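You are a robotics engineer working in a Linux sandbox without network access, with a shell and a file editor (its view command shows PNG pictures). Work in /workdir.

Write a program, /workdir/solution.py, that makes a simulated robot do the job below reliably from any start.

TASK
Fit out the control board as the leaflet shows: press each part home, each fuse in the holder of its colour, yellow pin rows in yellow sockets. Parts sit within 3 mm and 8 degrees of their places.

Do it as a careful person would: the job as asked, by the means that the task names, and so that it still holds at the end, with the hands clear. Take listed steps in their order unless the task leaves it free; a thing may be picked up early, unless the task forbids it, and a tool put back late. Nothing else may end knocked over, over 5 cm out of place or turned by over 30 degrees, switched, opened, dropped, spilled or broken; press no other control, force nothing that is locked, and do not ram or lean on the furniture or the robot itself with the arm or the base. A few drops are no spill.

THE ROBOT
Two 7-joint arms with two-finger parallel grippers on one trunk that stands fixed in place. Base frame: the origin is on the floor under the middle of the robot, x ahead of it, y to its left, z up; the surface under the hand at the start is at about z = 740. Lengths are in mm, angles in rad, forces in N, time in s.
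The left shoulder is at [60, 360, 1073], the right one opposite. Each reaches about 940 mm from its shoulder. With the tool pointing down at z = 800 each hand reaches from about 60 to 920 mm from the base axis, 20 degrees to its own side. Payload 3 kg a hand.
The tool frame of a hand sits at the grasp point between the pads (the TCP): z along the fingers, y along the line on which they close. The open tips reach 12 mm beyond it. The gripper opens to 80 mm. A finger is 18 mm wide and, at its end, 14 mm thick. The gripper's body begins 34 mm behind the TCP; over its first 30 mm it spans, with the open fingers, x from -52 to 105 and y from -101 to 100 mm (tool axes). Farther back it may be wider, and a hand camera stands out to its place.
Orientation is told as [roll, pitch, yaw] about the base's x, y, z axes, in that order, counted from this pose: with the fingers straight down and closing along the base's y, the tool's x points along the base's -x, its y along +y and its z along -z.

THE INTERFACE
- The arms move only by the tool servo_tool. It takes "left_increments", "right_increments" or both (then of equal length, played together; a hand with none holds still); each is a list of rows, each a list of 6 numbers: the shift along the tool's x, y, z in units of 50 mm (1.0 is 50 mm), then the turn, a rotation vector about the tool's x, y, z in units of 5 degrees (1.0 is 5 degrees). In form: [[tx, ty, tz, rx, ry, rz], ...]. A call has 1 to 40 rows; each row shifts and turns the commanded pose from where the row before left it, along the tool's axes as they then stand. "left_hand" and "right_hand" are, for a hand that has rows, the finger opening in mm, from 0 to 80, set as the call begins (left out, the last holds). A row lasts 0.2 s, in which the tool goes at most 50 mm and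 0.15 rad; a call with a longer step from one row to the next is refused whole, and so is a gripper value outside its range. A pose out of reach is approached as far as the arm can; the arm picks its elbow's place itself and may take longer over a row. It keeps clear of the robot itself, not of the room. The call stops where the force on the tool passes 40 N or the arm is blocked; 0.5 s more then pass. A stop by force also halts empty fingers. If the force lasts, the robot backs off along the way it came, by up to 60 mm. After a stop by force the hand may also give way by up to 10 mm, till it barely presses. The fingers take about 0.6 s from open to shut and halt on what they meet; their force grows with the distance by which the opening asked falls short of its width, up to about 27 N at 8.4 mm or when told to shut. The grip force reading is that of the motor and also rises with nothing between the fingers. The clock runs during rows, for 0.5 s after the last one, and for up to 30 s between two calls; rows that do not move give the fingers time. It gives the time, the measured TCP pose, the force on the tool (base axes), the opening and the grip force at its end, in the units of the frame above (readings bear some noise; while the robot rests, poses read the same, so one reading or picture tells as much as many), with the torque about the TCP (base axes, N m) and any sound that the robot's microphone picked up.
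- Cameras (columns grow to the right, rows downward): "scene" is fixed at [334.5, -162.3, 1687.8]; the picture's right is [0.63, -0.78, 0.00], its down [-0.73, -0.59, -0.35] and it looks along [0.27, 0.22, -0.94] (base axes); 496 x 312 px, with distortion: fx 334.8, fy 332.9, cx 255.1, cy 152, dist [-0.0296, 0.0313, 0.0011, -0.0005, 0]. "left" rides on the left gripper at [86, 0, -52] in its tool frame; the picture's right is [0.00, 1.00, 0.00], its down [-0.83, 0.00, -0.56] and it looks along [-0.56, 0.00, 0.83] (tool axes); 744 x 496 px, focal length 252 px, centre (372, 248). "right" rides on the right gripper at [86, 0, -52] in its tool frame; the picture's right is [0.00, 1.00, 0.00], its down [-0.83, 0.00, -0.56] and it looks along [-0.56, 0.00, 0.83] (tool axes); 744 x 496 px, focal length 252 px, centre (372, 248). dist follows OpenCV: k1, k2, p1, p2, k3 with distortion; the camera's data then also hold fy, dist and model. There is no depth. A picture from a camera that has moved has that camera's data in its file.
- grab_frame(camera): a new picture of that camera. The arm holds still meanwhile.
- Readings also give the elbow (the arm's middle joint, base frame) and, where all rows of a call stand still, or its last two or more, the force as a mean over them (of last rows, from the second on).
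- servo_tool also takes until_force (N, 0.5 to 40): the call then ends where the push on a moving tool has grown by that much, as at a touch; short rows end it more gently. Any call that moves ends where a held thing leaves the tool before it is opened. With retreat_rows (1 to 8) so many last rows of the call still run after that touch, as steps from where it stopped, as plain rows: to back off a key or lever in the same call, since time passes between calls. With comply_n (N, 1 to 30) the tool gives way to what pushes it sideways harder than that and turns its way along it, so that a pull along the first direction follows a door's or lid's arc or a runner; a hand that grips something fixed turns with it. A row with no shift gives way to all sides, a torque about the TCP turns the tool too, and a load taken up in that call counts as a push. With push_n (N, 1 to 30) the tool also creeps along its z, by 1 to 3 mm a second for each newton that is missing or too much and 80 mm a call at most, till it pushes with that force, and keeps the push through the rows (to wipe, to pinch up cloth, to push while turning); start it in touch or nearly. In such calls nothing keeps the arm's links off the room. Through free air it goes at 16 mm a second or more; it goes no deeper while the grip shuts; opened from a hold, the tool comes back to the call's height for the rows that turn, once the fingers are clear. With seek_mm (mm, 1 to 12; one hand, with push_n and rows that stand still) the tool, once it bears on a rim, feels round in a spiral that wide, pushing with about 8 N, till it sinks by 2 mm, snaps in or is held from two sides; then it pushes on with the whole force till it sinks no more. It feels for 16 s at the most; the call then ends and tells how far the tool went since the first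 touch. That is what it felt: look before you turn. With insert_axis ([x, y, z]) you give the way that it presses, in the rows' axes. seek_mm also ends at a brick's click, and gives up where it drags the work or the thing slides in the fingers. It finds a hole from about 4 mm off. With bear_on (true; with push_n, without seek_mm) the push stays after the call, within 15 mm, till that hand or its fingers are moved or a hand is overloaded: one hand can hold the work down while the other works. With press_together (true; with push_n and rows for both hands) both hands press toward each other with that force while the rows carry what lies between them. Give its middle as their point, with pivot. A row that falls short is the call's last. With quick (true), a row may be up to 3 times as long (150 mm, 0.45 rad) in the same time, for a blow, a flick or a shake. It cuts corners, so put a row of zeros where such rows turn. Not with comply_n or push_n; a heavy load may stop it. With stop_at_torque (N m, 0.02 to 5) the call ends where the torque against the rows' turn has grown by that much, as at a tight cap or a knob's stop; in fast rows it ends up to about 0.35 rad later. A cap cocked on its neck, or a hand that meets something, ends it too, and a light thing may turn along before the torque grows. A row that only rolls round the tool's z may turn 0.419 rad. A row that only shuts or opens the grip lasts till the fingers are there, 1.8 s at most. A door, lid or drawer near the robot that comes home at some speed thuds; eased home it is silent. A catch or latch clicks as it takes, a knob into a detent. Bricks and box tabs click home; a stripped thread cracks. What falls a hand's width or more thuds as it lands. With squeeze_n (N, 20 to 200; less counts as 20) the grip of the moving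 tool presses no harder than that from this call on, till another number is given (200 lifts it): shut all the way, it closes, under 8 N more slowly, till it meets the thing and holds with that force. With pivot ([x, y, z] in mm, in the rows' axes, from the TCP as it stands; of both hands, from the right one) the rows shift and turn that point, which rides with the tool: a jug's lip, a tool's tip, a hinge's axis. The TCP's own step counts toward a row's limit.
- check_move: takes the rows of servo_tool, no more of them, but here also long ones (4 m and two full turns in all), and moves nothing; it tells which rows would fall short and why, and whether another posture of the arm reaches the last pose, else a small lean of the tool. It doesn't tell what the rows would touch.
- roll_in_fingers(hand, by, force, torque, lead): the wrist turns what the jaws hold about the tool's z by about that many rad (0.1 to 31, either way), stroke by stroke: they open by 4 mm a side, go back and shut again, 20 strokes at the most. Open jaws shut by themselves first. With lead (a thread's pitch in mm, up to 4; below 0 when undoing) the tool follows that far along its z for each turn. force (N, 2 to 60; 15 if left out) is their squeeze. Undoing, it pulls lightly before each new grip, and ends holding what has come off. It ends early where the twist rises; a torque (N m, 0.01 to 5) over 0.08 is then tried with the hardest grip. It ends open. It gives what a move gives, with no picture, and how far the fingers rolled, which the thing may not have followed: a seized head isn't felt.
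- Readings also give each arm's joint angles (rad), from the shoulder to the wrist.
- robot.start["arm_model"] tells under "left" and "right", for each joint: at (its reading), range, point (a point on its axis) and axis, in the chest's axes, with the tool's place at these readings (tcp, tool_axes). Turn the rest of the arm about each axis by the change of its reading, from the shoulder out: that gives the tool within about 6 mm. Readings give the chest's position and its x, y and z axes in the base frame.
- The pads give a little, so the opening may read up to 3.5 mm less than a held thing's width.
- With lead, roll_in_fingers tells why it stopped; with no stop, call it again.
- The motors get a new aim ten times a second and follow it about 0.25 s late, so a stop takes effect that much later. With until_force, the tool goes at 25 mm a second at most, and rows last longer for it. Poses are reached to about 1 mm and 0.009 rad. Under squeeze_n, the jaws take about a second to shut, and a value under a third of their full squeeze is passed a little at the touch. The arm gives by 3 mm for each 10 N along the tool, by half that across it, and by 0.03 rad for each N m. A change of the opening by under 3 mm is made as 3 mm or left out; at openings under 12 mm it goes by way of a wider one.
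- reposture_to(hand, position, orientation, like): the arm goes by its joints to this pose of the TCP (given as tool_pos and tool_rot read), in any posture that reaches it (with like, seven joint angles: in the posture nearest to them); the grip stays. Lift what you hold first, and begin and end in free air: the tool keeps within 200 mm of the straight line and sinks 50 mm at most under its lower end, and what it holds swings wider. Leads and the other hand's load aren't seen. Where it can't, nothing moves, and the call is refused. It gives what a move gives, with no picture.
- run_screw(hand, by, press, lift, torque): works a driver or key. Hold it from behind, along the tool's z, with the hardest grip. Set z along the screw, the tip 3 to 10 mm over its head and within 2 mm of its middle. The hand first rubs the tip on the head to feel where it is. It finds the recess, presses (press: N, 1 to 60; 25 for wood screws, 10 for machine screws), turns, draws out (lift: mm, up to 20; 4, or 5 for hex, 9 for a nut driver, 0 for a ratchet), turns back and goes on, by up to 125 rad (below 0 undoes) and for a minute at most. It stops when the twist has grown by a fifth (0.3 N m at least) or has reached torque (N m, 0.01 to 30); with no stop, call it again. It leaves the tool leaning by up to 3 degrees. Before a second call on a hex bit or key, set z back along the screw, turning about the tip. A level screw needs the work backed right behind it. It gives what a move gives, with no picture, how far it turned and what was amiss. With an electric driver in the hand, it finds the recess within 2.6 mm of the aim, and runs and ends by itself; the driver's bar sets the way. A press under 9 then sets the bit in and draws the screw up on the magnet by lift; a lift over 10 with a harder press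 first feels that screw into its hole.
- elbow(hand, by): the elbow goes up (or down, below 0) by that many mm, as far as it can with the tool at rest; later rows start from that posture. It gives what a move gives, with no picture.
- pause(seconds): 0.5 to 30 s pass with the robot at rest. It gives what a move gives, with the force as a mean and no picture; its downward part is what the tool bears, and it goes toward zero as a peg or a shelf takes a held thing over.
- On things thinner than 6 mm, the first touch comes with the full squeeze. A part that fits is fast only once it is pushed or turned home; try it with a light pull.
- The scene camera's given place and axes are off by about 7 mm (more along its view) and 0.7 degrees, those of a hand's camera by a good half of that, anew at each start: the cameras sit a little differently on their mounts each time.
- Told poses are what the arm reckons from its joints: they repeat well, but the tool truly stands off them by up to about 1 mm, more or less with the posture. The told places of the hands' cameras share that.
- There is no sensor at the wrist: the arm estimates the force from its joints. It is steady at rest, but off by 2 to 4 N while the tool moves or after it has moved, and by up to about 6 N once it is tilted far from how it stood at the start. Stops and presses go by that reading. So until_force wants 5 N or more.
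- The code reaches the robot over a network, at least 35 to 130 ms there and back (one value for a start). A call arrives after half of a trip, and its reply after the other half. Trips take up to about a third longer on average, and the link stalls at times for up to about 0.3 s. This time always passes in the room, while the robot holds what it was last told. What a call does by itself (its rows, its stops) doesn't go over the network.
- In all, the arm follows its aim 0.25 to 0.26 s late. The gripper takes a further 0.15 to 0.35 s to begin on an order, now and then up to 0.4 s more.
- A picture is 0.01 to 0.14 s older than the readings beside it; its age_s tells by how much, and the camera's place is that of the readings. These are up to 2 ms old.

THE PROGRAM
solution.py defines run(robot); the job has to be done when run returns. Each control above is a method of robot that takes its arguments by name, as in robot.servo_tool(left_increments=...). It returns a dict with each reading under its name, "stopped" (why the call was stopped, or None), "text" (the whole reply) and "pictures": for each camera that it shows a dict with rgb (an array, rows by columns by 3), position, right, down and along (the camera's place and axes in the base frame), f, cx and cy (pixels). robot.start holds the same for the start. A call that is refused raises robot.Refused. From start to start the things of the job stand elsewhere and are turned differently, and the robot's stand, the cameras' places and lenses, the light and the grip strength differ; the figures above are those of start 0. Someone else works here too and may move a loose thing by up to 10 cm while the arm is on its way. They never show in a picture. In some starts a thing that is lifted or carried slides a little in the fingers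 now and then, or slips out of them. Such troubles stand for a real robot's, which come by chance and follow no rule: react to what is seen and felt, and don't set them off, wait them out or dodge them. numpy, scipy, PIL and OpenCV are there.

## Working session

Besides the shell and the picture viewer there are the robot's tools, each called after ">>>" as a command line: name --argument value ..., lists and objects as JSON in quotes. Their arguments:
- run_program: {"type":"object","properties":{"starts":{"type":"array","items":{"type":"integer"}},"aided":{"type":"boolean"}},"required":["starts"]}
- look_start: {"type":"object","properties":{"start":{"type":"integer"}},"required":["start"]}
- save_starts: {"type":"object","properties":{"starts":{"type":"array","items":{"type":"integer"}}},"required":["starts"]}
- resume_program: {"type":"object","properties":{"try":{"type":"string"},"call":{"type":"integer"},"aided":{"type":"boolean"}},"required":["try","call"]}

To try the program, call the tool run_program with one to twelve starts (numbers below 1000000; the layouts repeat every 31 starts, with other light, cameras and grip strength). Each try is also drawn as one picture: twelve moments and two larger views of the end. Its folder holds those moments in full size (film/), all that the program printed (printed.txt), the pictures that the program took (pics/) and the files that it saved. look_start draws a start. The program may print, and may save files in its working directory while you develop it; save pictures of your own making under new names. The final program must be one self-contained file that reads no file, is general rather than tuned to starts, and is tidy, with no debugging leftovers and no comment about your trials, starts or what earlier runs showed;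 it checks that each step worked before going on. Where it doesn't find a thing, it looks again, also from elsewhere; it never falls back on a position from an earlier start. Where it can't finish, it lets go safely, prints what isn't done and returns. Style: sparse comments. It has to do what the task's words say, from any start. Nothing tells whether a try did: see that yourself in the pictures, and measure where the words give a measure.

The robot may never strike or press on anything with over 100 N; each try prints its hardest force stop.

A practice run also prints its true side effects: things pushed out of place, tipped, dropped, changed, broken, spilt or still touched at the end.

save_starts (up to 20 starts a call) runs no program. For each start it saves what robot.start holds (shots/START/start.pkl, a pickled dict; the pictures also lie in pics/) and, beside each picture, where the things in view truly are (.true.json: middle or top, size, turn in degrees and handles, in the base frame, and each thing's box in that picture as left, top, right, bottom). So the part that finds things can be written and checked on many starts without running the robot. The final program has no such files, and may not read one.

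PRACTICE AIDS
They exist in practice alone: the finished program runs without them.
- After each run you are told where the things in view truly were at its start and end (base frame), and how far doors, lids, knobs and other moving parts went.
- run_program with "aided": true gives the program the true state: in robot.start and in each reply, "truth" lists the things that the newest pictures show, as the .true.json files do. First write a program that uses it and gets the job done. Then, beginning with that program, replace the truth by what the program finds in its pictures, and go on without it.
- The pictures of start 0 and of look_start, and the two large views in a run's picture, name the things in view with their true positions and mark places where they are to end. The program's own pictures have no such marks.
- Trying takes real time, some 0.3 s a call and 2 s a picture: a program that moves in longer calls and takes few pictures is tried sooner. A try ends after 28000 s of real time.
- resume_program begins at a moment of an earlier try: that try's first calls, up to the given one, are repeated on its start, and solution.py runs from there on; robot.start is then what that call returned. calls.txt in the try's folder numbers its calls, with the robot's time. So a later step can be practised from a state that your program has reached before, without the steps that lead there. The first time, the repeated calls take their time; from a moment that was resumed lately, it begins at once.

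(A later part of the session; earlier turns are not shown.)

```bash
cd /workdir && cat src/45_hands.py src/50_cell.py src/62_grasps.py
```

```text
TOUCH = 6.0
GIVE = 0.3  # mm for each N along the tool


def camera_pose(picture):
    axes = np.transpose([picture["right"], picture["down"], picture["along"]])
    return frame(Rotation.from_matrix(axes).as_matrix(), picture["position"])


class Hand:
    """One arm with its gripper and its camera."""

    def __init__(self, robot, name, readings):
        self.robot, self.name, self.readings = robot, name, readings
        chest = frame(np.transpose(readings["chest axes"]), readings["chest position"])
        self.chain = Chain(readings["arm_model"][name], chest)
        self.side = side = 1 if name == "left" else -1
        arms = (-0.4, 0.8, 1, 1.8, 0, 1), (-0.4, 0.8, 1, 1.8, -1.5, 1.4), (0.3, 0.3, 0, 2.1, 0, 1), (
            0.6, 0.8, -1, 1.8, -1.5, 1.4)
        self.seeds = np.array([(*np.multiply(arm, (side, 1) * 3), roll) for arm in arms for roll in (-2.7, -0.8, 1.1)])
        self.aim, self.held, self.span, self.snapped = self.pose, None, 0, False
        self.mount = inv(self.pose) @ camera_pose(robot.start["pictures"][name])
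        self.blur, self.gain, self.showings = 0.8, np.ones(3), []

    @property
    def pose(self):
        turned = Rotation.from_euler("xyz", self.readings[self.name + "_tool_rot"]).as_matrix()
        return frame(turned, self.readings[self.name + "_tool_pos"]) @ DOWN

    @property
    def joints(self):
        return np.array(self.readings[self.name + "_joint angles"])

    @property
    def width(self):
        return self.readings[self.name + "_gripper_width"]

    @property
    def force(self):
        return np.array(self.readings[self.name + "_contact_force"])

    @property
    def gripping(self):
        return self.width > 1.2 and self.readings[self.name + "_grasp_force"] > 1.5

    def call(self, control, **arguments):
        try:
            reply = getattr(self.robot, control)(**arguments)
        except self.robot.Refused as refusal:
            raise NoWay(f"the {self.name} arm refused: {refusal}")
        self.readings.update(reply)
        self.snapped |= any("snap" in line for line in reply["text"].splitlines() if line.startswith("heard"))
        for hand in (self, self.other):
            if hand.held and not hand.gripping:
                part, hand.held, self.aim = hand.held, None, self.pose
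                raise Lost(part.kind, apply(hand.pose, part.middle), fell=True)
        return reply["stopped"]

    def play(self, rows, opening=None, **options):
        if opening is not None:
            options[self.name + "_hand"] = float(opening)
        return self.call("servo_tool", **{self.name + "_increments": np.array(rows, float).tolist()}, **options)

    def slide(self, target, stride=35, **options):
        """Moves the tool straight to a pose; tells why it stopped short, if it did."""
        lag = log(inv(self.pose) @ self.aim) * 0.65
        start = self.pose @ exp(np.r_[np.clip(lag[:3], -0.008, 0.008), np.clip(lag[3:], -1, 1)])
        way = log(inv(start) @ target)
        n = int(min(max(norm(way[3:]) / stride, norm(way[:3]) / 0.12) + 1, 40))
        rows = [np.r_[way[3:] @ exp(way * k / n)[:3, :3] / 50, np.degrees(way[:3]) / 5] / n for k in range(n)]
        stopped = self.play(rows, **options)
        done = (inv(start) @ self.pose)[:3, 3] @ way[3:] / max(way[3:] @ way[3:], 1e-6)
        self.aim = start @ exp(way * done) if stopped else target
        return stopped

    def touch(self, target, early, stride=35):
        """Moves gently to a pose or a touch, twice if the touch comes early; tells by how many mm it fell short."""
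        way = unit((target - self.pose)[:3, 3])
        for force in (TOUCH, TOUCH + 3):
            self.slide(target, stride, until_force=force)
            short = (target - self.pose)[:3, 3] @ way
            if short < early:
                break
        return short

    def push(self, force):
        """Presses down, leaning in so that the arm's give does not drag the work."""
        inward = unit((self.chain.points[0] - self.pose[:3, 3]) * (1, 1, 0))
        way = unit(0.2 * inward - (0, 0, 1)) @ self.pose[:3, :3]
        self.play([np.zeros(6)] * 6, push_n=min(force, 30), insert_axis=way.tolist(), comply_n=3)
        if force > 30:
            self.play([np.r_[way * (force - 30) * GIVE / 100, 0, 0, 0]] * 2)
        self.aim = self.pose

    def move(self, target, **options):
        stopped = self.slide(target, **options)
        if stopped:
            raise Trouble(f"the {self.name} hand was stopped: {stopped}")

    def release(self, play):
        self.held = None
        self.grip(min(self.span + 2 * play, 80))

    def swing(self, target, posture):
        """Moves the tool to a pose by the joints."""
        roll, pitch, yaw = Rotation.from_matrix((target @ DOWN @ turn(y=1e-3))[:3, :3]).as_euler("xyz")
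        stopped = self.call("reposture_to", hand=self.name, position=target[:3, 3].tolist(),
                            orientation=[roll, pitch, yaw], like=posture.tolist())
        self.aim = self.pose
        return stopped

    def grip(self, opening, gently=False):
        self.play([np.zeros(6)], opening, squeeze_n=20 if gently else 200)

    def body(self, tool, opening=None):
        boxes = PALM + finger_boxes(self.width if opening is None else opening)
        return (boxes + self.held.kind.boxes.at(self.held.pose) if self.held else boxes).at(tool)

    def look(self, picture=None, settled=False):
        if picture is None:
            if not settled:
                self.call("pause", seconds=0.5)
            picture = self.robot.grab_frame(camera=self.name)["pictures"][self.name]
        tool = self.pose
        image = (picture["rgb"] * self.gain).astype(np.float32)
        view = View(image, tool @ self.mount, picture["f"], (picture["cx"], picture["cy"]), self.blur)
        view.tool, view.width = tool, self.width
        view.things = [(shape, tool @ lead) for shape, lead in fingers(self.width)]
        return view

    def facing(self, point, distance, yaw, lean):
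        """The tool pose from which the camera looks at a point; lean 0 is straight down."""
        camera = turn(z=yaw) @ turn(y=-lean) @ frame(np.array([[0, 1, 0], [1, 0, 0], [0, 0, -1]]))
        return shift(*point) @ camera @ shift(z=-distance) @ inv(self.mount)


# ---------------------------------------------------------------- getting about

TABLE, TABLE_EDGE = 740.0, 280.0
SWING_ROOM = 14.0
LUMP = Boxes.spanning((-16, 16, -16, 16, -6, 20))


class Cell:
    """The two hands and all that they have to keep clear of."""

    def __init__(self, robot):
        readings = dict(robot.start)
        self.hands = left, right = [Hand(robot, name, readings) for name in HANDS]
        left.other, right.other = right, left
        self.fixed = Boxes.spanning((200, 1400, -900, 900, 600, TABLE + 170), (790, 1400, -900, 900, 600, TABLE + 290))
        self.board, self.loose, self.unknown = None, [], []

    def scenery(self, without=None):
        return Boxes.joined([self.fixed] + [part.kind.boxes.at(part.pose) for part in self.loose if part is not without]
                            + [LUMP.at(shift(*at)) for at in self.unknown])

    def surroundings(self, hand, without=None):
        other = hand.other
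        return self.scenery(without) + other.body(other.pose) + other.chain.links(other.joints)[0]

    @staticmethod
    def room(hand, q, obstacles):
        return (hand.body(hand.chain.forward(q)[0]) + hand.chain.links(q)).gap(obstacles)

    @staticmethod
    def postures(hand, targets, obstacles, near=None):
        """The best posture for each target, and its cost; that is infinite where there is none."""
        near = hand.joints if near is None else near
        seeds = np.r_[[near], hand.seeds]
        q, found = hand.chain.solve(np.repeat(targets, len(seeds), 0), np.tile(seeds, (len(targets), 1)))
        cost = hand.chain.strain(q) + 0.25 * abs(q - near).max(1) + 0.1 * norm(q - near, axis=1)
        cost[~found] = np.inf
        if found.any():
            room = hand.chain.links(q[found]).gap(obstacles)
            cost[found] += np.where(room > 8, (30 - room) / 10, np.inf)
        best = cost.reshape(len(targets), -1).argmin(1) + np.arange(len(targets)) * len(seeds)
        return q[best], cost[best]

    def passable(self, hand, a, b, obstacles):
        share = np.linspace(0, 1, int(abs(b - a) @ (45, 45, 35, 35, 16, 16, 8)) + 3)[:, None]
        q = a + (b - a) * share
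        path, room = hand.chain.forward(q)[0][:, :3, 3], self.room(hand, q, obstacles)
        stray = norm(path - path[0] - (path[-1] - path[0]) * share, axis=1).max()
        sag = min(path[0, 2], path[-1, 2]) - path[:, 2].min()
        tight = np.minimum(room[0] + 0.1 * norm(path - path[0], axis=1), room[-1] + 0.1 * norm(path - path[-1], axis=1))
        return stray < (90 if hand.held else 160) and sag < 40 and (room > np.minimum(tight - 1.5, SWING_ROOM)).all()

    def peril(self, at):
        """How bad it would be if a part slipped out at some points: it may leave the table or land on the board."""
        high = np.maximum(at[..., 2] - TABLE, 0)
        beside = (abs(apply(inv(self.board), at)[..., :2]) - (80, 55)).max(-1)
        return (120 * np.exp(np.minimum(TABLE_EDGE - at[..., 0], 0) / (15 + 0.4 * high)) + high / 60
                + 8 * np.exp(-np.maximum(beside, 0) / (10 + 0.2 * high)))

    def waypoints(self, hand, goal, obstacles):
        shares = np.linspace(0, 1, 5 if hand.held else 4)[:, None]
        line = hand.joints + (goal - hand.joints) * shares
        tools = hand.chain.forward(line)[0]
        straight = tools[0, :3, 3] + (tools[-1, :3, 3] - tools[0, :3, 3]) * shares
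        targets = [tools @ shift(z=-70)] + [shift(x, y * hand.side, z) @ tools for x, y, z in (
            (0, 0, 50), (-30, 0, 120), (-110, 0, 70), (0, 120, 40), (-100, 160, 140))]
        spots = [straight + (-20, 0, 60), (470, 230 * hand.side, TABLE + 240)]
        if hand.held:
            spots += [straight, straight + (0, 0, 30)]
            spots += [(self.board[0, 3] - 130, y * hand.side, TABLE + z) for y in (40, 170) for z in (90, 140)]
        targets += [list(map(placed, tools, np.broadcast_to(spot, straight.shape))) for spot in spots]
        q, found = hand.chain.solve(np.concatenate(targets), np.tile(line, (len(targets), 1)))
        q = np.r_[q[found], line[1:-1]]
        return q[self.room(hand, q, obstacles) > SWING_ROOM]

    def leg_costs(self, hand, nodes):
        costs = 0.8 + 1.3 * abs(nodes[:, None] - nodes).max(2)
        if hand.held:
            share = np.linspace(0.1, 0.9, 4)[:, None]
            q = nodes[:, None, None] * (1 - share) + nodes[:, None] * share
            at = hand.chain.forward(q.reshape(-1, 7))[0][:, :3, 3].reshape(*q.shape[:3], 3)
            costs = (costs + norm(np.diff(at, axis=2), axis=3).sum(2) / 100) * (1 + self.peril(at).mean(2))
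        return costs

    @staticmethod
    def follow(hand, target, posture):
        """Goes along one leg, with a part in short and so gentle stages; tells whether the arm accepted it."""
        way = posture - hand.joints
        path = hand.chain.forward(posture - way * np.linspace(0, 1, 9)[:, None])[0][:, :3, 3]
        stages = int(norm(np.diff(path, axis=0), axis=1).sum() / 130) + 1 if hand.held else 1
        for left in range(stages)[::-1]:
            q = posture - way * left / stages
            pose = hand.chain.forward(q)[0][0] if left else target
            try:
                stopped = hand.swing(pose, q)
            except NoWay:
                if abs(q - hand.joints).max() > 0.5:
                    return False
                for step in hand.chain.forward(np.linspace(hand.joints, q, 4)[1:-1])[0]:
                    hand.move(step)
                stopped = hand.slide(pose)
            if stopped:
                raise Trouble(f"the {hand.name} hand was stopped: {stopped}")
        return True

    def travel(self, hand, target, posture=None):
        """Takes a hand through free air to a pose."""
        obstacles = self.surroundings(hand)
        if posture is None:
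            (posture,), (cost,) = self.postures(hand, target[None], obstacles)
            if cost == np.inf:
                raise NoWay(f"the {hand.name} hand cannot reach {target[:3, 3].round()}")
        if hand.body(target).gap(obstacles) < 1:
            raise NoWay(f"the {hand.name} hand has no room at {target[:3, 3].round()}")
        nodes = np.r_[[posture, hand.joints], self.waypoints(hand, posture, obstacles)]
        costs, sound, here = self.leg_costs(hand, nodes), set(), 1
        while here:
            before = shortest_path(costs, indices=0, return_predecessors=True)[1]
            if before[here] < 0:
                raise NoWay(f"the {hand.name} hand finds no way to {target[:3, 3].round()}")
            a, b = here, before[here]
            while a and ((a, b) in sound or self.passable(hand, nodes[a], nodes[b], obstacles)):
                sound.add((a, b))
                a, b = b, before[b]
            if not a:
                a, b = here, before[here]
                if self.follow(hand, hand.chain.forward(nodes[b])[0][0] if b else target, nodes[b]):
                    here = b
                else:
                    nodes[here], sound = hand.joints, set()
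            costs[a, b] = costs[b, a] = 0

    def choose(self, hand, targets, costs=0.0, room=SWING_ROOM):
        """Goes to the best of some poses that is free; tells which, or None."""
        targets, obstacles = np.array(targets), self.surroundings(hand)
        costs = np.where(hand.body(targets).gap(obstacles) > room, costs, np.inf)
        free = np.argsort(costs, kind="stable")[:min(np.isfinite(costs).sum(), 60)]
        if len(free):
            q, effort = self.postures(hand, targets[free], obstacles)
            total = effort + costs[free]
            for k in np.argsort(total)[:min(np.isfinite(total).sum(), 3)]:
                try:
                    self.travel(hand, targets[free[k]], q[k])
                    return free[k]
                except NoWay:
                    pass

    def above(self, hand, targets, costs):
        """The same, but stays as high above it as leaves the hand room."""
        for height in (35, 50, 70):
            n = self.choose(hand, shift(z=height) @ targets, costs)
            if n is not None:
                return n

    def park(self, hand):
        spots = np.array([(420, 340, 230), (380, 440, 260), (330, 300, 330)]) * (1, hand.side, 1) + (0, 0, TABLE)
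        if norm(spots - hand.pose[:3, 3], axis=1).min() > 30:
            for spot in spots:
                poses = [shift(*spot) @ turn(z=yaw) @ DOWN for yaw in range(-120, 121, 30)]
                if self.choose(hand, poses, abs(np.arange(-4, 5)) * 0.1) is not None:
                    return
            raise NoWay(f"the {hand.name} hand cannot get out of the way")

    def clear_away(self, hand, at):
        """Parks a hand if it might be in the way of work at a spot."""
        if (hand.pose[1, 3] - at[1]) * hand.side < 330 or hand.pose[2, 3] < TABLE + 100:
            self.park(hand)


# ---------------------------------------------------------------- ways to hold a part

class Grasps:
    """Tool poses in a part's frame, each with the width held, the fingers' play on opening, and a cost."""

    def __init__(self, pose, width, cost, play=2.0):
        self.pose, self.width = pose, width
        self.cost, self.play = cost + 0 * width, play + 0 * width

    @staticmethod
    def of(hand):
        """The grasp in which a hand has its part."""
        return Grasps(inv(hand.held.pose)[None], np.array([hand.span]), 0)

    def __getitem__(self, index):
        return Grasps(self.pose[index], self.width[index], self.cost[index], self.play[index])

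    def __len__(self):
        return len(self.width)

    def __add__(self, other):
        fields = "pose", "width", "cost", "play"
        return Grasps(*(np.concatenate([getattr(self, key), getattr(other, key)]) for key in fields))

    def dearer(self, cost):
        """The same grasps at an added cost, without those that it rules out."""
        return Grasps(self.pose, self.width, self.cost + cost, self.play)[np.isfinite(self.cost + cost)]

    def moved(self, before, after=np.eye(4)):
        return Grasps(before @ self.pose @ after, self.width, self.cost, self.play)

    def fingers(self, play=None):
        play = self.play if play is None else play
        return finger_boxes(self.width, self.width + 2 * play, swept=True).at(self.pose)

    def bearings(self):
        """Numbers the different orientations; gives the cheapest grasp of each and every grasp's number."""
        order = np.argsort(self.cost)
        keys = np.round(self.pose[order, :3, :3].reshape(-1, 9) * 50 + 0.123).astype(int)
        _, first, number = np.unique(keys, axis=0, return_index=True, return_inverse=True)
        return order[first], number.ravel()[np.argsort(order)]


def face_grasps(shape, axis, cell=0.6):
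    """The grasps that close on a part's body along its x (0) or y (1), from all round that axis."""
    u, z = map(np.ravel, np.meshgrid(np.arange(-21 + cell / 2, 21, cell), np.arange(-12 + cell / 2, 24, cell)))
    low, high = shape.low[:, :, None], shape.high[:, :, None]
    inside = (low[:, 1 - axis] < u) & (u < high[:, 1 - axis]) & (low[:, 2] < z) & (z < high[:, 2])
    far, near = np.where(inside, high[:, axis], -99).max(0), np.where(inside, low[:, axis], 99).min(0)
    points = np.c_[u * axis, u * (1 - axis), z][far > near]
    far, near = far[far > near], near[far > near]
    side, depth = (grid.reshape(-1, 1) for grid in np.meshgrid(np.arange(-14, 15, 2), np.arange(-22, 9, 1.0)))
    found = None
    for angle in range(0, 360, 15):
        tool = shift(*shape.centre) @ turn(z=90 * (1 - axis)) @ turn(y=angle)
        across, _, along = apply(inv(tool), points).T
        across, along = abs(across - side), along - depth
        lane = (across < PAD_HALF + 1) & (along < PAD_TIP + 1)
        outer, inner = np.where(lane, far, -99).max(1, keepdims=True), np.where(lane, near, 99).min(1, keepdims=True)
        touch = (across < PAD_HALF - 0.5) & (along > PAD_ROOT) & (along < PAD_TIP - 0.5)
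        touch = (touch & (far > outer - 0.7) & (near < inner + 0.7) & (points[:, 2] > 0)).astype(float)
        count = touch.sum(1) + 1e-6
        middle = touch @ points / count[:, None]
        spread = np.sqrt(np.maximum(touch @ (points ** 2).sum(1) / count - (middle ** 2).sum(1), 1e-6))
        lopsided = abs(middle[:, 1 - axis])
        overlap = np.maximum((touch * (PAD_TIP - along)).max(1), 0.5)
        cost = 6 / spread + 25 / (count * cell ** 2) + 4 / overlap + 0.12 * lopsided + 0.002 * (side ** 2)[:, 0]
        poses = np.tile(tool, (len(side), 1, 1))
        poses[:, :3, 3] += side * tool[:3, 0] + depth * tool[:3, 2] + (outer + inner) / 2 * np.eye(3)[axis]
        some = Grasps(poses, (outer - inner)[:, 0], cost)[cost < 9]
        found = found + some if found else some
    return found


def rough_grasps(kind, pose):
    """Grasps from above at any turn, in the base frame; they only serve to carry a part."""
    boxes = kind.boxes.at(pose)
    cube = np.array(list(product(np.linspace(-1, 1, 9), repeat=3)))
    points = np.concatenate([apply(middle, cube * size[:3]) for middle, size in zip(boxes.poses, boxes.sizes)])
    side, depth = (grid.reshape(-1, 1) for grid in np.meshgrid(np.arange(-9, 10, 3), np.arange(-18, 3, 1.0)))
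    found = kind.grasps[:0]
    for yaw, lean in product(range(0, 180, 15), (0, -15, 15, -30, 30)):
        tool = shift(*apply(pose, kind.weight)) @ turn(z=yaw) @ DOWN @ turn(y=lean)
        x, y, z = apply(inv(tool), points).T
        inside = np.minimum(PAD_HALF - abs(x - side), PAD_TIP - z + depth)
        ends, spots = [], []
        for sign in (1, -1):
            ends.append(np.where(inside > -1, sign * y, -99).max(1, keepdims=True))
            touch = (inside > 1.2) & (z - depth > PAD_ROOT) & (sign * y > ends[-1] - 1.5)
            spots.append(touch @ np.c_[x, z] / np.where(touch.any(1), touch.sum(1), np.nan)[:, None])
        width = (ends[0] + ends[1])[:, 0]
        cost = 2 + 10 * norm(spots[0] - spots[1], axis=1) / width + 0.12 * norm(spots[0] + spots[1], axis=1)
        cost += 0.1 * abs(side[:, 0]) + 0.15 * np.maximum(-6 - depth[:, 0], 0)
        poses = np.tile(tool, (len(side), 1, 1))
        poses[:, :3, 3] += np.c_[side, (ends[0] - ends[1]) / 2, depth] @ tool[:3, :3].T
        found += Grasps(poses, width, cost)[(width > 3) & (cost < 14)]
    return found.dearer(7 * kind.pricks(found.moved(inv(pose))))


def with_room(grasps, obstacles, both_ways=True):
    """Those of some grasps, given in the base frame, that leave the hand room; the fingers get the play that suits."""
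    grasps = grasps[grasps.pose[:, 2, 2] < -0.6]
    gap = grasps.fingers(1.5).gap(obstacles, 3)
    grasps = grasps.dearer(np.where(gap > 0.1, 0.8 / np.maximum(gap, 0.6), np.inf))
    plays, raised = np.array([1.5, 2.5, 3.5, 5.0]), grasps.moved(shift(z=3))
    slack = np.array([np.minimum(raised.fingers(play).gap(obstacles, 5) * 1.3 + 0.3, play) for play in plays])
    grasps.play = plays[slack.argmax(0)]
    grasps = grasps.dearer(3 / np.maximum(slack.max(0), 0.1) + 2.5 * (1 + grasps.pose[:, 2, 2]))
    if both_ways:
        grasps += grasps.moved(np.eye(4), turn(z=180))
    gap = np.minimum(*(PALM.at(grasps.pose @ shift(z=-back)).gap(obstacles, 20) for back in (0, STANDOFF)))
    return grasps.dearer(np.where(gap > 5, 6 / np.maximum(gap, 5), np.inf))


def couples(giving, taking, count=6):
    """The best pairs of grasps by which two hands can hold a part at once, as indices and costs."""
    i, j = np.nonzero(giving.pose[:, :3, 2] @ taking.pose[:, :3, 2].T < 0.06)
    (ones, one), (others, other) = giving.bearings(), taking.bearings()
    sort = one[i] * len(others) + other[j]
    sorts, index = np.unique(sort, return_inverse=True)
    a, b = giving[ones[sorts // len(others)]], taking[others[sorts % len(others)]]
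    roomy = (PALM.at(a.pose @ shift(z=-8)).gap(PALM.at(b.pose @ shift(z=-8)), 8) > -2)[index]
    i, j, sort = i[roomy], j[roomy], sort[roomy]
    if not len(i):
        return []
    cost, found = giving.cost[i] + taking.cost[j], {}
    order = np.argsort(cost)[np.unique(np.geomspace(2000, len(cost) + 2000, 20000).astype(int)[1:-1]) - 2000]
    for batch in np.array_split(order, len(order) // 1000 + 1):
        if len(found) >= count and sorted(pair[0] for pair in found.values())[count - 1] < cost[batch[0]] + 1.5:
            break
        a, b = giving[i[batch]], taking[j[batch]]
        near = a.fingers(2).gap(b.fingers(3), 4)
        batch, a, b, near = batch[near > 0.7], a[near > 0.7], b[near > 0.7], near[near > 0.7]
        far = np.minimum(PALM.at(a.pose).gap(PALM.at(b.pose) + b.fingers(3), 15), PALM.at(b.pose).gap(a.fingers(2), 15))
        for k, total in zip(batch[far > 4], (cost[batch] + 5 / near + 16 / np.maximum(far, 4))[far > 4]):
            found[sort[k]] = min(found.get(sort[k], (np.inf,)), (total, i[k], j[k]))
    return sorted(found.values())[:count]
```

```bash
cd /workdir && cat src/65_parts.py; cat mk.sh; cat dev/main.py
```

```text
# ---------------------------------------------------------------- finding the parts

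PLAN_X, PLAN_Y = np.arange(-440, 440, 1.5), np.arange(-430, 240, 1.5)


def floor_under(points):
    """Height of the table, the kit board or the control board under points, in the board's frame."""
    x, y = abs(points[..., 0]), abs(points[..., 1])
    return np.select([(x < 88) & (y < 63), (x < 270) & (y < 110)], [0, KIT_TOP], TABLE_TOP)


HUES = {"red": (-25, 12), "green": (95, 165), "blue": (205, 243), "purple": (243, 300)}
TELLTALES = {"driver": "blue", "blue fuse": "blue", "red fuse": "red", "display": "red", "radio": "purple",
             "plug": "green", "relay": "any"}


def hues_of(image, on_board=False):
    """Masks by hue; on the green board only a green that is lighter than its surroundings counts."""
    hue, saturation, light = np.moveaxis(cv2.cvtColor(image, cv2.COLOR_RGB2HSV), 2, 0)
    strong = (saturation > 0.27) & (saturation * light > 12)
    masks = {name: strong & ((hue - low) % 360 < high - low) for name, (low, high) in HUES.items()}
    if np.any(on_board):
        masks["green"] &= ~on_board | (light > 8 + 1.4 * cv2.medianBlur(np.clip(light, 0, 255).astype(np.uint8), 61))
    return masks


def telltales(view, board, known):
    """Maps of a picture, by hue, and for anything off-colour or sharp-edged; known things are left out."""
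    def over(z, x, y, middle=0):
        return (abs(view.ground(board @ shift(0, middle, z))) < (x, y)).all(2)

    image, tray = blurred(view.image, 0.9), over(0, 98, 74) | over(KIT_TOP, 98, 74)
    wood = over(KIT_TOP, 267, 107)
    lines = (over(KIT_TOP, 273, 113) | over(TABLE_TOP, 273, 113)) & ~wood | over(KIT_TOP, 34, 8, -95)
    plain = ~(view.covered(known, 4) | lines | tray)
    light = np.log(image + 25)
    edges = np.hypot(cv2.Sobel(light, -1, 1, 0), cv2.Sobel(light, -1, 0, 1)).max(2)
    edges = cv2.morphologyEx(np.clip(edges * 2 - 0.7, 0, 1) * plain, cv2.MORPH_CLOSE, np.ones((7, 7)))
    colour = np.clip(strangeness(image, np.where(plain, wood, 0.5)) / (5 + 0.08 * image.mean(2)) - 0.5, 0, 1)
    layers = hues_of(image, tray)
    foreign = over(0, 79, 54) & (layers["green"] | (image[..., 1] < 1.1 * image[..., ::2].max(2)))
    foreign = cv2.morphologyEx(foreign.astype(np.float32), cv2.MORPH_OPEN, np.ones((6, 6)))
    layers["any"] = np.where(tray, foreign, np.maximum(edges * 0.7, colour))
    blank = np.where(view.covered(view.things, 5), np.nan, ~view.covered(known[1 + len(NESTS):], 4))
    return {name: (layer * blank).astype(np.float32) for name, layer in layers.items()}


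def evidence(views, board, known):
    """The telltale maps of many views merged into plans of the bench, and the plans' grid."""
    plan = lattice(np.eye(4), PLAN_X, PLAN_Y)
    plan[..., 2] = floor_under(plan) + 6
    points, totals, weights = apply(board, plan), dict.fromkeys([*HUES, "any"], 0), 0.1
    for view in views:
        flat = {name: view.sample(points, layer) for name, layer in telltales(view, board, known).items()}
        weight = (200 / norm(points - view.pose[:3, 3], axis=2)) ** 5 * np.isfinite(flat["any"])
        totals, weights = {name: totals[name] + np.nan_to_num(flat[name]) * weight for name in flat}, weights + weight
    on_table = points[..., 0] > TABLE_EDGE + 10
    return {name: (total / weights * on_table).astype(np.float32) for name, total in totals.items()}, plan


def thickest(signs, plan, start, radius):
    """Climbs from a spot to the middle of the evidence round it; gives that and the area of evidence there."""
    for _ in range(8):
        weight = signs * (norm(plan[..., :2] - start[:2], axis=2) < radius)
        start = (np.tensordot(weight, plan, 2) + 1e-3 * start) / (weight.sum() + 1e-3)
    return start, weight.sum() * (plan[0, 1, 0] - plan[0, 0, 0]) ** 2


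class Kind:
    """A sort of part, with the ways in which it can lie on a flat top."""

    def __init__(self, name):
        self.name, self.shape = name, Shape(PARTS[name])
        self.boxes = Boxes.around(self.shape)
        self.twins = [np.eye(4), turn(z=180)] if "fuse" in name else [np.eye(4)]
        low, high = self.shape.low, self.shape.high
        self.weight = np.average((low + high) / 2, 0, (high - low).prod(1))
        self.pins, self.top = -low[:, 2].min(), high[:, 2].max()
        self.hue, self.outline = TELLTALES[name], Shape(merged(PARTS[name]))
        self.hue_weight = 100 * (name in ("driver", "radio", "relay"))
        planes, downs = ConvexHull(self.shape.verts).equations, []
        for plane in planes:
            down = plane[:3]
            foot = self.weight - down * (down @ self.weight + plane[3])
            fresh = all(apply(twin, down) @ other < 0.995 for other in downs for twin in self.twins)
            if fresh and (planes @ np.r_[foot, 1]).max() < 0.3:
                downs.append(down)
        self.rests = [align(down, (0, 0, -1)) for down in downs]
        middle = shift(*self.shape.centre) if name == "plug" else shift(z=self.top / 2)
        tips = {"relay": (0, 90, 180, 270), "plug": (0, 180)}.get(name, (0, 180)[:len(self.twins)])
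        self.lookalikes = np.array([middle @ turn(y=tip) @ turn(z=yaw) @ inv(middle)
                                    for tip in tips for yaw in (0, 180)[:3 - len(self.twins)]])

    @cached_property
    def grasps(self):
        return face_grasps(self.shape, 0) + face_grasps(self.shape, 1)

    def pricks(self, grasps):
        """Which of some grasps would press on the points of the pins."""
        pins = Boxes(*(field[self.boxes.poses[:, 2, 3] < 0] for field in (self.boxes.poses, self.boxes.sizes)))
        close = finger_boxes(grasps.width - 5).at(grasps.pose).gap(pins) < 1
        return close & (abs(grasps.pose[..., 2, 1]) > 0.2) & (self.name != "plug")

    def lying(self, turned, at, floor):
        pose = shift(*at) @ turned @ shift(*-self.shape.centre)
        return shift(z=floor - apply(pose, self.shape.verts)[:, 2].min()) @ pose

    def differ(self, a, b):
        centre = shift(*self.shape.centre)
        return min((apart(a @ twin @ centre, b @ centre) for twin in self.twins), key=lambda d: d[1])

    def alike(self, a, b, degrees=10):
        return norm(apply(a - b, self.shape.centre)) < degrees / 3 and any(
            ((a @ twin)[:3, :3] * b[:3, :3]).sum() > 1 + 2 * np.cos(np.radians(degrees)) for twin in self.twins)


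KINDS = {name: Kind(name) for name in PARTS}


class Part:
    """A part as last seen; its pose is in the base frame, or in the tool's while it is held.

    lead is the misfit by which this pose has beaten those that look like it."""

    def __init__(self, kind, pose, lead=0.0):
        self.kind, self.pose, self.lead = kind, pose, lead

    def at(self, pose):
        return Part(self.kind, pose, self.lead)

    @property
    def middle(self):
        return apply(self.pose, self.kind.shape.centre)


def settled(part, board):
    """The part laid exactly on the table or the kit board, if it was seen to lie about so."""
    kind, up = part.kind, part.pose[2, :3]
    floor = board[2, 3] + floor_under(apply(inv(board) @ part.pose, kind.weight))
    rest = max(((rest @ twin)[2, :3] for rest in kind.rests for twin in kind.twins), key=lambda rest: rest @ up)
    pose = kind.lying(frame(part.pose[:3, :3]) @ align(rest, up), part.middle, floor)
    mm, degrees = kind.differ(pose, part.pose)
    flat = mm < 2.5 and degrees < 8 and kind.boxes.at(pose).gap(FLOORS.at(board)) > -1
    return part.at(pose) if flat else part


def held_still(kind, pose, degrees, mm):
    """A prior on a pose, its spreads given in the base's axes about the part's middle."""
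    link = carry(shift(*kind.shape.centre) @ frame(pose[:3, :3].T))
    return pose, link.T @ stiffness(degrees, mm) @ link


def part_patches(kind, views, things, points, step, border=2):
    patches = [Patch(view, kind.shape, points, border, step, 3 if step == 1 else 2, things + view.things, plain=1,
                     strict=0.3 if step == 1 else 1) for view in views]
    return [patch for patch in patches if not patch.empty]


def bare_misfit(patches):
    return max(sum(patch.compare(None, False)[0] for patch in patches), 1)


def recognise(kind, priors, views, things, oddness):
    """Fits guesses at a part's pose to views of a spot, ever finer; gives the best.

    oddness tells for a kind and its poses by how many mm these float or sink into the bench."""
    best, middle = [(prior[0], prior) for prior in priors], shift(*kind.shape.centre)
    ways = np.r_[np.eye(3), -np.eye(3)]
    tips = [middle @ turn(*12 * way) @ inv(middle) for way in ways] + [np.eye(4)]
    for step, count, slack, keep, jogs in ((2, 2, 0.7, 4, []), (2, 3, 0.7, 4, tips),
                                           (1, 3, 0.4, 1, [shift(*1.2 * way) for way in ways])):
        best += [(best[0][0] @ jog, held_still(kind, best[0][0] @ jog, 15, 4)) for jog in jogs]
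        window = np.concatenate([apply(pose, kind.outline.verts) for pose, _ in best])
        patches = part_patches(kind, views[:count], things, window, step, 5)
        poses, costs, _ = zip(*(fit(patches, pose, prior, slack, 10) for pose, prior in best))
        odd = np.maximum(oddness(kind, np.array(poses)) - 2 * slack - 0.5, 0)
        kept = []
        for k in np.argsort(np.divide(costs, bare_misfit(patches)) + 0.03 * odd):
            if len(kept) < keep and not any(kind.alike(poses[k], other) for other, _ in kept):
                kept.append((poses[k], best[k][1]))
        best = kept
    return Part(kind, best[0][0])


def likeliest(parts, views, things):
    """Of parts of different kinds, the one that best explains the same window of some views; in a tie the larger."""
    def misfit(part):
        patches = part_patches(part.kind, views, things, window, 1, 5)
        cost = fit(patches, part.pose, held_still(part.kind, part.pose, 1, 0.7), 0.4, 4)[1]
        return cost / part.kind.shape.radius ** 0.5

    window = np.concatenate([apply(part.pose, part.kind.outline.verts) for part in parts])
    return min(parts, key=misfit)


def refine(part, views, things, prior, slack=0.4):
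    """The part as some views show it, starting from the pose of the prior."""
    pose = prior[0]
    for step in (2, 1):
        patches = part_patches(part.kind, views, things, apply(pose, part.kind.shape.verts), step, 4 + 4 * step)
        pose = fit(patches, pose, prior, slack)[0]
    return part.at(pose)


def right_way_round(part, views, things, oddness):
    """The part, or the same with its pins elsewhere or its rows swapped, whichever the views favour."""
    kind, odd = part.kind, oddness(part.kind, part.pose @ part.kind.lookalikes)
    likes = kind.lookalikes[odd < odd[0] + 3]
    costs = np.r_[-part.lead / 2, np.zeros(len(likes) - 1)]
    window = np.concatenate([apply(part.pose @ like, kind.outline.verts) for like in likes])
    for patch in part_patches(kind, views, things, window, 1, 6):
        tries = []
        for _ in range(2):
            like = likes[1 + np.argmin(tries[0][1:]) if tries and len(likes) > 1 else 0]
            body = fit([patch], part.pose @ like, held_still(kind, part.pose @ like, 2, 0.8), 0, 8)[0] @ inv(like)
            tries.append([patch.colour_misfit(body @ like, kind.hue_weight) for like in likes])
        costs += np.min(tries, 0)
    best = costs.argmin()
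    return Part(kind, part.pose @ likes[best], np.delete(costs, best).min(initial=costs[best] + 1000) - costs[best])


def plainness(part, views, things):
    """How well views bear out a part: its sharpness, and the share of the misfit that it takes away."""
    patches = part_patches(part.kind, views, things, apply(part.pose, part.kind.shape.verts), 1, 8)
    pose = fit(patches, part.pose, held_still(part.kind, part.pose, 0.5, 0.3), 0, 4)[0]
    return sharpness(patches, pose), 1 - sum(patch.compare(pose, False)[0] for patch in patches) / bare_misfit(patches)


def likeness(part, views):
    """How much of the contrast between a part's paints some views show where it is drawn; 1 if all."""
    shape, pairs = part.kind.shape, [np.zeros((2, 1))]
    paints = np.r_[np.zeros((1, 4)), np.c_[COLOURS[shape.tints // 6], np.ones(len(shape.tints))]].astype(np.float32)
    for patch in part_patches(part.kind, views, [], apply(part.pose, shape.verts), 1):
        drawn = paints[patch.draw(shape, patch.to_camera @ part.pose)[0]]
        drawn = blurred(cv2.resize(drawn, (patch.w, patch.h), interpolation=cv2.INTER_AREA), patch.blur)
        pair = np.log(np.array([drawn[..., :3], patch.image])[:, drawn[..., 3] > 0.9].reshape(2, -1) + 30)
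        pairs.append(pair - pair.sum(1, keepdims=True) / max(pair.shape[1], 1))
    drawn, seen = np.concatenate(pairs, 1)
    return drawn @ seen / (drawn @ drawn + 1)


def all_turns(count):
    """Orientations spread evenly."""
    k = np.arange(count) + 0.5
    near, far = np.sqrt(k / count), np.sqrt(1 - k / count)
    a, b = 2 * np.pi * k / np.sqrt(2), 2 * np.pi * k / 1.533751168755204
    turns = Rotation.from_quat(np.c_[near * np.sin(a), near * np.cos(a), far * np.sin(b), far * np.cos(b)])
    return np.array([frame(rot) for rot in turns.as_matrix()])


def grain(dx, dy):
    """Edges as two channels that do not tell light-to-dark from dark-to-light; strong ones count alike."""
    return np.stack([dx * dx - dy * dy, 2 * dx * dy], -1) / (dx * dx + dy * dy + 1)[..., None]


def flat_signs(view, kind, grid, floor, things):
    """For a view laid flat: how well each spot suits a part's own hue, brass and greys, and its edges."""
    image = blurred(view.image, 0.9)
    image[view.covered(things, 1)] = np.nan
    flat = view.sample(grid, image)
    seen = cv2.erode(np.isfinite(flat[..., 0]).astype(np.float32), np.ones((3, 3)))
    flat = np.nan_to_num(flat) + 1
    hues, warmth = hues_of(flat, floor == 0), (flat @ WARM) / (flat @ GREY + 25) / (WOOD @ WARM)
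    coloured, wooden = np.any(list(hues.values()), 0), floor == KIT_TOP
    light = np.log(flat + 20) * 2.2
    edges = grain(cv2.Sobel(light, -1, 1, 0), cv2.Sobel(light, -1, 0, 1)).mean(2)
    own = 1.6 * hues.get(kind.hue, coloured) - 0.6
    brass = (1 - wooden) * (np.clip(warmth * 2 - 0.6, 0, 1) - 0.3) - 0.5 * coloured
    greys = wooden * (np.clip(1.6 - warmth * 2, 0, 1) - 0.6) - 0.7 * coloured
    return (np.dstack([own, brass, greys, 3 * blurred(edges, 1)]) * seen[..., None]).astype(np.float32)


def flat_models(kind, poses, eye, at, half):
    """What flat_signs would like to see of a part at each of many poses, 1 mm to the pixel."""
    shape, size = kind.outline, 2 * half + 1
    sheets = np.zeros((len(poses), size, size), np.uint8)
    rays = poses[:, None, :3, 3] + shape.verts @ poses[:, :3, :3].transpose(0, 2, 1) - eye
    corners = (eye + rays * (at[2] - eye[2]) / rays[..., 2:] - at)[..., :2] + half
    tints, labels = np.unique(shape.tints, return_inverse=True)
    for sheet, uv, seen in zip(sheets, np.round(corners * 16).astype(np.int32), inv(poses)[:, :3] @ np.r_[eye, 1]):
        for k in shape.order(seen):
            cv2.fillConvexPoly(sheet, uv[shape.faces[k]], int(labels[k]) + 1, cv2.LINE_8, 4)
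    sheets = sheets.reshape(-1, size)
    paints = COLOURS[tints // 6].astype(np.float32)
    own = np.any(list(hues_of(paints[None]).values()), 0)[0]
    brass = ~own & (paints @ WARM > 30)
    sorts = np.r_[np.zeros((1, 3)), np.c_[own, brass, ~own & ~brass]].astype(np.float32)
    tones = np.r_[np.zeros((1, 4)), np.c_[sorts[1:, 0] + 1, paints.mean(1) / 100, np.cos(tints), np.sin(tints)]]
    shades = blurred(tones.astype(np.float32)[sheets], 0.6)
    edges = grain(*(cv2.Sobel(shades, -1, *order) for order in ((1, 0), (0, 1)))).mean(2)
    return np.dstack([sorts[sheets], edges]).reshape(len(poses), -1)


def shortlist(kind, views, things, board, at, perch, reach=14, keep=20):
    """The poses near a spot, lying flat, leaning or perched that high, that best match two views, as priors."""
    spot, half = apply(inv(board), at), int(kind.shape.radius * 1.15) + 2
    floors = np.unique(floor_under(spot + np.array(list(product((-20, 20), (-20, 20), (0,)))))) + board[2, 3]
    floors = floors[-1:] + perch if perch else floors
    at = np.r_[at[:2], floors.mean() + 8]
    flat = [kind.lying(turn(z=yaw) @ rest, at, floor) for floor in floors if not perch
            for rest in kind.rests for yaw in range(0, 360, 10)]
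    leaning = [kind.lying(turned, at, floors[0] + 2) for turned in all_turns(1000)]
    poses, steps, score = np.array(flat + leaning), np.arange(-half - reach, half + reach + 1.0), 0
    grid = lattice(shift(*at), steps, steps)
    for view in views[:2]:
        eye = view.pose[:3, 3]
        under = apply(inv(board), eye + (grid - eye) * (board[2, 3] + KIT_TOP - eye[2]) / (at[2] - eye[2]))
        signs = flat_signs(view, kind, grid, floor_under(under), things + view.things)
        windows = sliding_window_view(signs, (2 * half + 1, 2 * half + 1, 5)).reshape((2 * reach + 1) ** 2, -1)
        matches = [flat_models(kind, some, eye, at, half) @ windows.T for some in np.array_split(poses, 12)]
        match = np.concatenate(matches).reshape(len(poses), 2 * reach + 1, -1)
        match[len(flat):] = 0.97 * maximum_filter(match[len(flat):], (1, 3, 3))
        score = score + match
    score, guesses = score.reshape(len(poses), -1), []
    for k in np.argsort(-score.max(1))[:300]:
        pose = shift(*np.array(divmod(score[k].argmax(), 2 * reach + 1))[::-1] - reach) @ poses[k]
        lies, same = k < len(flat), [prior[0] for lay, prior in guesses if lay == (k < len(flat))]
        if len(same) < keep // 2 and not any(kind.alike(pose, other, 22) for other in same):
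            guesses.append((lies, held_still(kind, pose, *(((0.7, 0.7, 15), (4, 4, 0.25)) if lies else (15, 4)))))
    return [prior for _, prior in guesses]


def best_views(views, at):
    """The views that show a spot, the nearest first."""
    def shows(view):
        u, v = view.project(at).astype(int)
        return view.sees(at, 28) and not view.covered(view.things, 14)[v, u]

    return sorted(filter(shows, views), key=lambda view: norm(view.pose[:3, 3] - at))


def kit_piece(board, at):
    """The bit of the kit board near a spot."""
    x, y, _ = apply(inv(board), at)
    (x0, x1), (y0, y1) = np.clip((x - 65, x + 65), -270, 270), np.clip((y - 65, y + 65), -110, 110)
    if x0 == x1 or y0 == y1:
        return []
    return [(Shape([block((x0 + x1) / 2, (y0 + y1) / 2, x1 - x0, y1 - y0, TABLE_TOP, KIT_TOP - 0.3, "wood")]), board)]


def find_leaflet(signs):
    """The leaflet's foot in the board's frame: the longest line in a plan that has clear table before it."""
    best, step = (0, None), PLAN_X[1] - PLAN_X[0]
    for yaw in np.arange(-20, 20.1, 0.5):
        along = lattice(turn(z=yaw), PLAN_X, np.arange(60, 260, step))
        cells = ((along[..., :2] - (PLAN_X[0], PLAN_Y[0])) / step).astype(np.float32)
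        turned = cv2.remap(signs, cells[..., 0], cells[..., 1], cv2.INTER_LINEAR)
        line = cv2.blur(turned[6:] - turned[:-6], (int(420 / step), 3), borderType=cv2.BORDER_CONSTANT)
        _, top, _, (u, v) = cv2.minMaxLoc(line)
        if top > best[0]:
            best = top, shift(*along[v + 6, u, :2], TABLE_TOP) @ turn(z=yaw) @ shift(y=2)
    return best[1] if best[0] > 0.3 else None


def find_heaps(signs):
    """Where the plan shows things much larger than a part, and the room to leave them, in the board's frame."""
    solid = cv2.morphologyEx((signs > 0.4).astype(np.uint8), cv2.MORPH_OPEN, np.ones((9, 9)))
    _, labels, stats, _ = cv2.connectedComponentsWithStats(solid)
    cut = (stats[:, 0] == 0) | (stats[:, 0] + stats[:, 2] == len(PLAN_X))
    large, spans = np.flatnonzero(stats[:, 4] > np.where(cut, 80, 1800))[1:], []
    for u, v, wide, deep, _ in stats[large]:
        x0, x1 = PLAN_X[u] - 250 * (u == 0), PLAN_X[u + wide - 1] + 250 * (u + wide == len(PLAN_X))
        y0, y1 = PLAN_Y[v], PLAN_Y[v + deep - 1]
        spans += [(x0 + 10, x1 - 10, y0, y1, TABLE_TOP, TABLE_TOP + 30)]
        spans += [(x0 + 60, x1 - 60, y0 - 20, y1 + 20, TABLE_TOP, TABLE_TOP + 140)] * int(x1 - x0 > 150)
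    return cv2.dilate(np.isin(labels, large).astype(np.uint8), np.ones((17, 17))) > 0, spans


def peaks(signs, plan, least, radius=13):
    """Spots where the evidence is thickest, the strongest first."""
    signs, spots = blurred(signs, 4), []
    while signs.max() > least and len(spots) < 12:
        v, u = np.unravel_index(signs.argmax(), signs.shape)
        spots.append(plan[v, u])
        cv2.circle(signs, (int(u), int(v)), radius, 0, -1)
    return spots
#!/bin/sh
# mk.sh STOP [RUN/ckN ...]: dev build that does the seats below STOP (or the next -STOP), perhaps from checkpoints
./build.sh dev/rec.py dev/main.py
echo "STOP=$1" >> solution.py; shift
echo "CK=[$(for c in "$@"; do ls /workdir/runs/$c.pkl >/dev/null && printf "'/workdir/runs/$c.pkl',"; done)]" >> solution.py
python3 -m py_compile solution.py && tail -2 solution.py
def report(R,b,k):
    c=apply(b.seat(k),KINDS[SEATS[k][0]].shape.centre)
    note('==',k,SEATS[k][0],k in b.seated,k in b.unsure,[(np.round(t['centre']-c,1).tolist(),t['yaw'],t['tilt']) for t in R.truth or [] if t['name'] in NAME and norm(t['centre']-c)<12],'ck',R.n)
def go(R,b,stop=12):
    for k in list(range(stop))*2 if stop>0 else b.undone()[:-stop]:
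        if k not in b.undone():continue
        t0=time.time();b.fit_out(k);report(R,b,k);checkpoint(b,f'ck{R.n}');note('real',round(time.time()-t0))
def which(robot):
    class N:start={}
    return min(CK,key=lambda f:abs(restore(N,f).hands[0].readings['t']-robot.start['t']))
def run(robot):
    if CK:
        f=which(robot);R,b=resume(robot,f,int(f.split('ck')[-1][:-4]))
        if not b.loose and not b.seated:b.survey();checkpoint(b,f'ck{R.n}');note('surveyed',R.n,len(b.loose))
    else:
        R=TRACE['R']=Recorder(robot);b=Job(R);b.get_ready();checkpoint(b,f'ck{R.n}');note('surveyed',R.n,len(b.loose))
    try:go(R,b,STOP);b.withdraw()
    except Capped:print('capped')
    print('undone',b.undone())
```

```bash
cd /workdir && ls runs | tail -14; cat seq.py near.py zoom.py; cat dev/off.py; ls runs/043_start23 | head; ls runs/043_start23/pics | wc -l; sed -n 360,372p runs/043_start23/calls.txt | cut -c1-250
```

```text
042_start19
042_start2
042_start20
042_start8
043_start21
043_start22
043_start23
043_start24
043_start25
043_start26
043_start27
043_start28
043_start29
043_start30
import sys
L=[l.split() for l in open(f'/workdir/runs/{sys.argv[1]}/calls.txt')][int(sys.argv[2]):int(sys.argv[3])]
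print(''.join({'pause':'','grab_frame':'G','reposture_to':'r','servo_tool':'s'}[l[3]]+(f'\n{l[0]} ' if int(l[0])%100==0 else '') for l in L))
# near.py RUN_DIR x y z maxdist [lo hi [every]] : crops of the run's pictures round a point
import sys,glob,json,cv2,numpy as np
d=f'/workdir/runs/{sys.argv[1]}';at=np.array(list(map(float,sys.argv[2:5])));md=float(sys.argv[5]);lo,hi=map(int,sys.argv[6:8]) if len(sys.argv)>7 else (0,99999);ev=int(sys.argv[8]) if len(sys.argv)>8 else 1
calls=[l.split() for l in open(d+'/calls.txt') if 'grab_frame' in l]
fs=sorted(glob.glob(d+'/pics/*.png'),key=lambda f:int(f.split('/')[-1].split('_')[0]))[3:];ims=[]
for f,c in zip(fs,calls):
    if not lo<=int(c[0])<=hi:continue
    j=json.load(open(f[:-3]+'json'));p=np.array([j['right'],j['down'],j['along']])@(at-j['position'])
    if p[2]<10 or np.linalg.norm(p)>md:continue
    u,v=p[:2]/p[2]*j['f']+(j['cx'],j['cy'])
    if not(30<u<714 and 30<v<420):continue
    ims.append((f,c,u,v))
print(len(ims));out=[]
for f,c,u,v in ims[::ev][:35]:
    im=cv2.getRectSubPix(cv2.imread(f),(200,200),(u,v));im=(255*(im/255)**.7).astype('u1')
    cv2.putText(im,f'{c[0]} {float(c[1]):.0f}s {f.split("_")[-1][0]}',(3,13),0,.45,(0,255,255),1);out.append(im)
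while len(out)%7:out.append(0*out[0])
cv2.imwrite('/workdir/v/a.png',np.vstack([np.hstack(out[i:i+7]) for i in range(0,len(out),7)]))
# zoom.py RUN_DIR u v half scale calls... 
import sys,glob,json,cv2,numpy as np
d=f'/workdir/runs/{sys.argv[1]}';u,v,h,sc=map(int,sys.argv[2:6]);want=list(map(int,sys.argv[6:]))
calls=[int(l.split()[0]) for l in open(d+'/calls.txt') if 'grab_frame' in l]
fs=sorted(glob.glob(d+'/pics/*.png'),key=lambda f:int(f.split('/')[-1].split('_')[0]))[3:];out=[]
for n in want:
    k=int(np.argmin(abs(np.array(calls)-n)));im=cv2.imread(fs[k])[max(v-h,0):v+h,u-h:u+h];im=cv2.resize((255*(im/255)**.7).astype('u1'),None,fx=sc,fy=sc,interpolation=cv2.INTER_CUBIC)
    cv2.putText(im,f'{calls[k]} {fs[k].split("_")[-1][0]}',(3,13),0,.45,(0,255,255),1);out.append(im)
c=1450//out[0].shape[1]
while len(out)%c:out.append(0*out[0])
cv2.imwrite('/workdir/v/a.png',np.vstack([np.hstack(out[i:i+c]) for i in range(0,len(out),c)]))
exec(open('/workdir/dev/common.py').read())
import json
def scene(run,board_xy,base=('042_start18','ck449')):
    b=ck(*base);b.loose=[];b.seated={};b.clutter=[];b.tried=[];b.foot=None
    b.set_board(placed(b.board,(*board_xy,b.board[2,3])));return b
def pics(run,b,lo,hi):
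    d=f'/workdir/runs/{run}';calls=[int(l.split()[0]) for l in open(d+'/calls.txt') if 'grab_frame' in l]
    fs=sorted(glob.glob(d+'/pics/*.png'),key=lambda f:int(f.split('/')[-1].split('_')[0]))[3:];out={}
    for f,n in zip(fs,calls):
        if lo<=n<=hi:
            j=json.load(open(f[:-3]+'json'));h=b.hands['right' in f]
            v=View(cv2.imread(f)[...,::-1].astype('f4'),camera_pose(j),j['f'],(372,248),.8);v.tool=v.pose@inv(h.mount);v.width=80;v.hand=h
            out[n]=v
    return out
calls.txt
film
film.png
pics
printed.txt
solution.py
1754
360 664.6 s reposture_to
361 665.7 s reposture_to
362 666.8 s pause
363 666.9 s grab_frame
364 669.3 s servo_tool
365 670.9 s servo_tool
366 671.7 s servo_tool
367 672.5 s servo_tool
368 673.3 s servo_tool
369 674.1 s servo_tool
370 675.2 s servo_tool
371 677.0 s servo_tool
372 678.9 s servo_tool
```

```bash
cd /workdir && python3 seq.py 043_start23 0 1754; cat runs/043_start23/printed.txt | tail -5; ls runs/043_start23/film
```

```text
GGrsrGsGsrGrGrGrGrGrrGrsrGsGsrGrGrGrGrGrGsrGrGrGrGrGrGrsrrGrGrGrGrGrGr
100 rsrGrGrrGrrGrrGrrGrrGrrGrrGrrGrsrrrGrrGrrGrrGrrGrrGrGrGrrGrrGrrGrrGrrrrGrGrs
200 rrGssssrrrrGGrrrrsGGsssssrrrGGrrrrrGssssssrsGsssssrrGssssrrrrrrGGrrrrrrsGGsssssrrrrrGGrrrr
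300 GssssssssrsGssssrrsrGssssrrrrGGrrrrrsGGsssssrrrrGGrrrrrGssssssssssrsGsssssrrsssssrGrGsrrG
400 ssssssrGrrGsrrGssssssrrGrrGsrrGssssssrGrGsrGsssssrGrGsrrGrrGsrrssssssrrGrrGsrGrGsrr
500 GrrrGrrrGrrrGrrGrrGrrGrGrrGrrGrrGrrGrrGrrGrrGrrGrrGrrGrGrrGrrGrrGrrrsrGrrGrr
600 GrrGrrGrrGrrGrrGrrGrGrrGrrGrrrGrrGrrGrrGrrGrrGrrGrrGrGrrGrrGrrGrrsrGrGrGrG
700 rGrGrGrGrGrsrGrGrGrGrGrGrGrGrGrsrGrrGrrGrrGrrGrrGrsrrGrrGrrrGrrGrrrrGrrrrG
800 rrGrrGrrrGrrGrrGrGrrGrGrrGrrGrrGrrGrGrrGrrGrrGrrGrGrrGrrGrrGrrGrrGrrGrrGrrr
900 rGrGrrGrrGrrGrrGrrGrrGrrGrrGrrsrGrGrGrGrGrGrGrGrGrsrGrGrGrGrGrGrGrGrGrsr
1000 GrrGrrGrrGrrGrGrsrrGrrGrGrGrGrrGrrGrrGrGrrGrrrrrGrrGrGrGrrGrrGrrGrrGrGrrGr
1100 rGrrGrrGrrGrrGrrGrGrrGrrGrGrrGrrGrrGrrGrrrsrGrGrGrGrGrGrGrGrGrsrGrGrGrGr
1200 GrGrGrGrGrrsrGrrGrrGrrGrrGrrGrsrrGrrrGrrGrrGrGrGrrGrrGrrGrrGrrGrrGrrGrrGrrrr
1300 rGrrGrrGrrGrrGrGrrGrrGrrGrGrrGrrGrrGrrGrrGrrGrrGrGrrGrrGrrGrrGrGrrGrrrGrrG
1400 rsrGssssssrrGrrGrrGrrGsrGssssssrGrrGrrGrrGsrGssssssrrGrrGrGrrGsrGssssssrrGrrGrrGr
1500 rGsrrGsssssssrrGrrGrrGrrGsrGssssssrrGrrGrrGrrGsrrGssssssrGrrGrrGrrGsrGssssssrGrrG
1600 rrGrrGsrrGsssssssrrGrrGrGrrGsrrGssssssrrGrrGrrGrrGsrrGssssssrrGrrGrrGrrGsrGssssssr
1700 rGrrGrGrrGsrrGssssssrGrrGrrGrrGsrGssssssrrG
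Not done: driver (seat 4), radio (seat 5)
00_0s.png
01_94s.png
02_298s.png
03_766s.png
04_1211s.png
05_1853s.png
06_3019s.png
07_3754s.png
08_4628s.png
09_5686s.png
10_7000s.png
11_8320s.png
```

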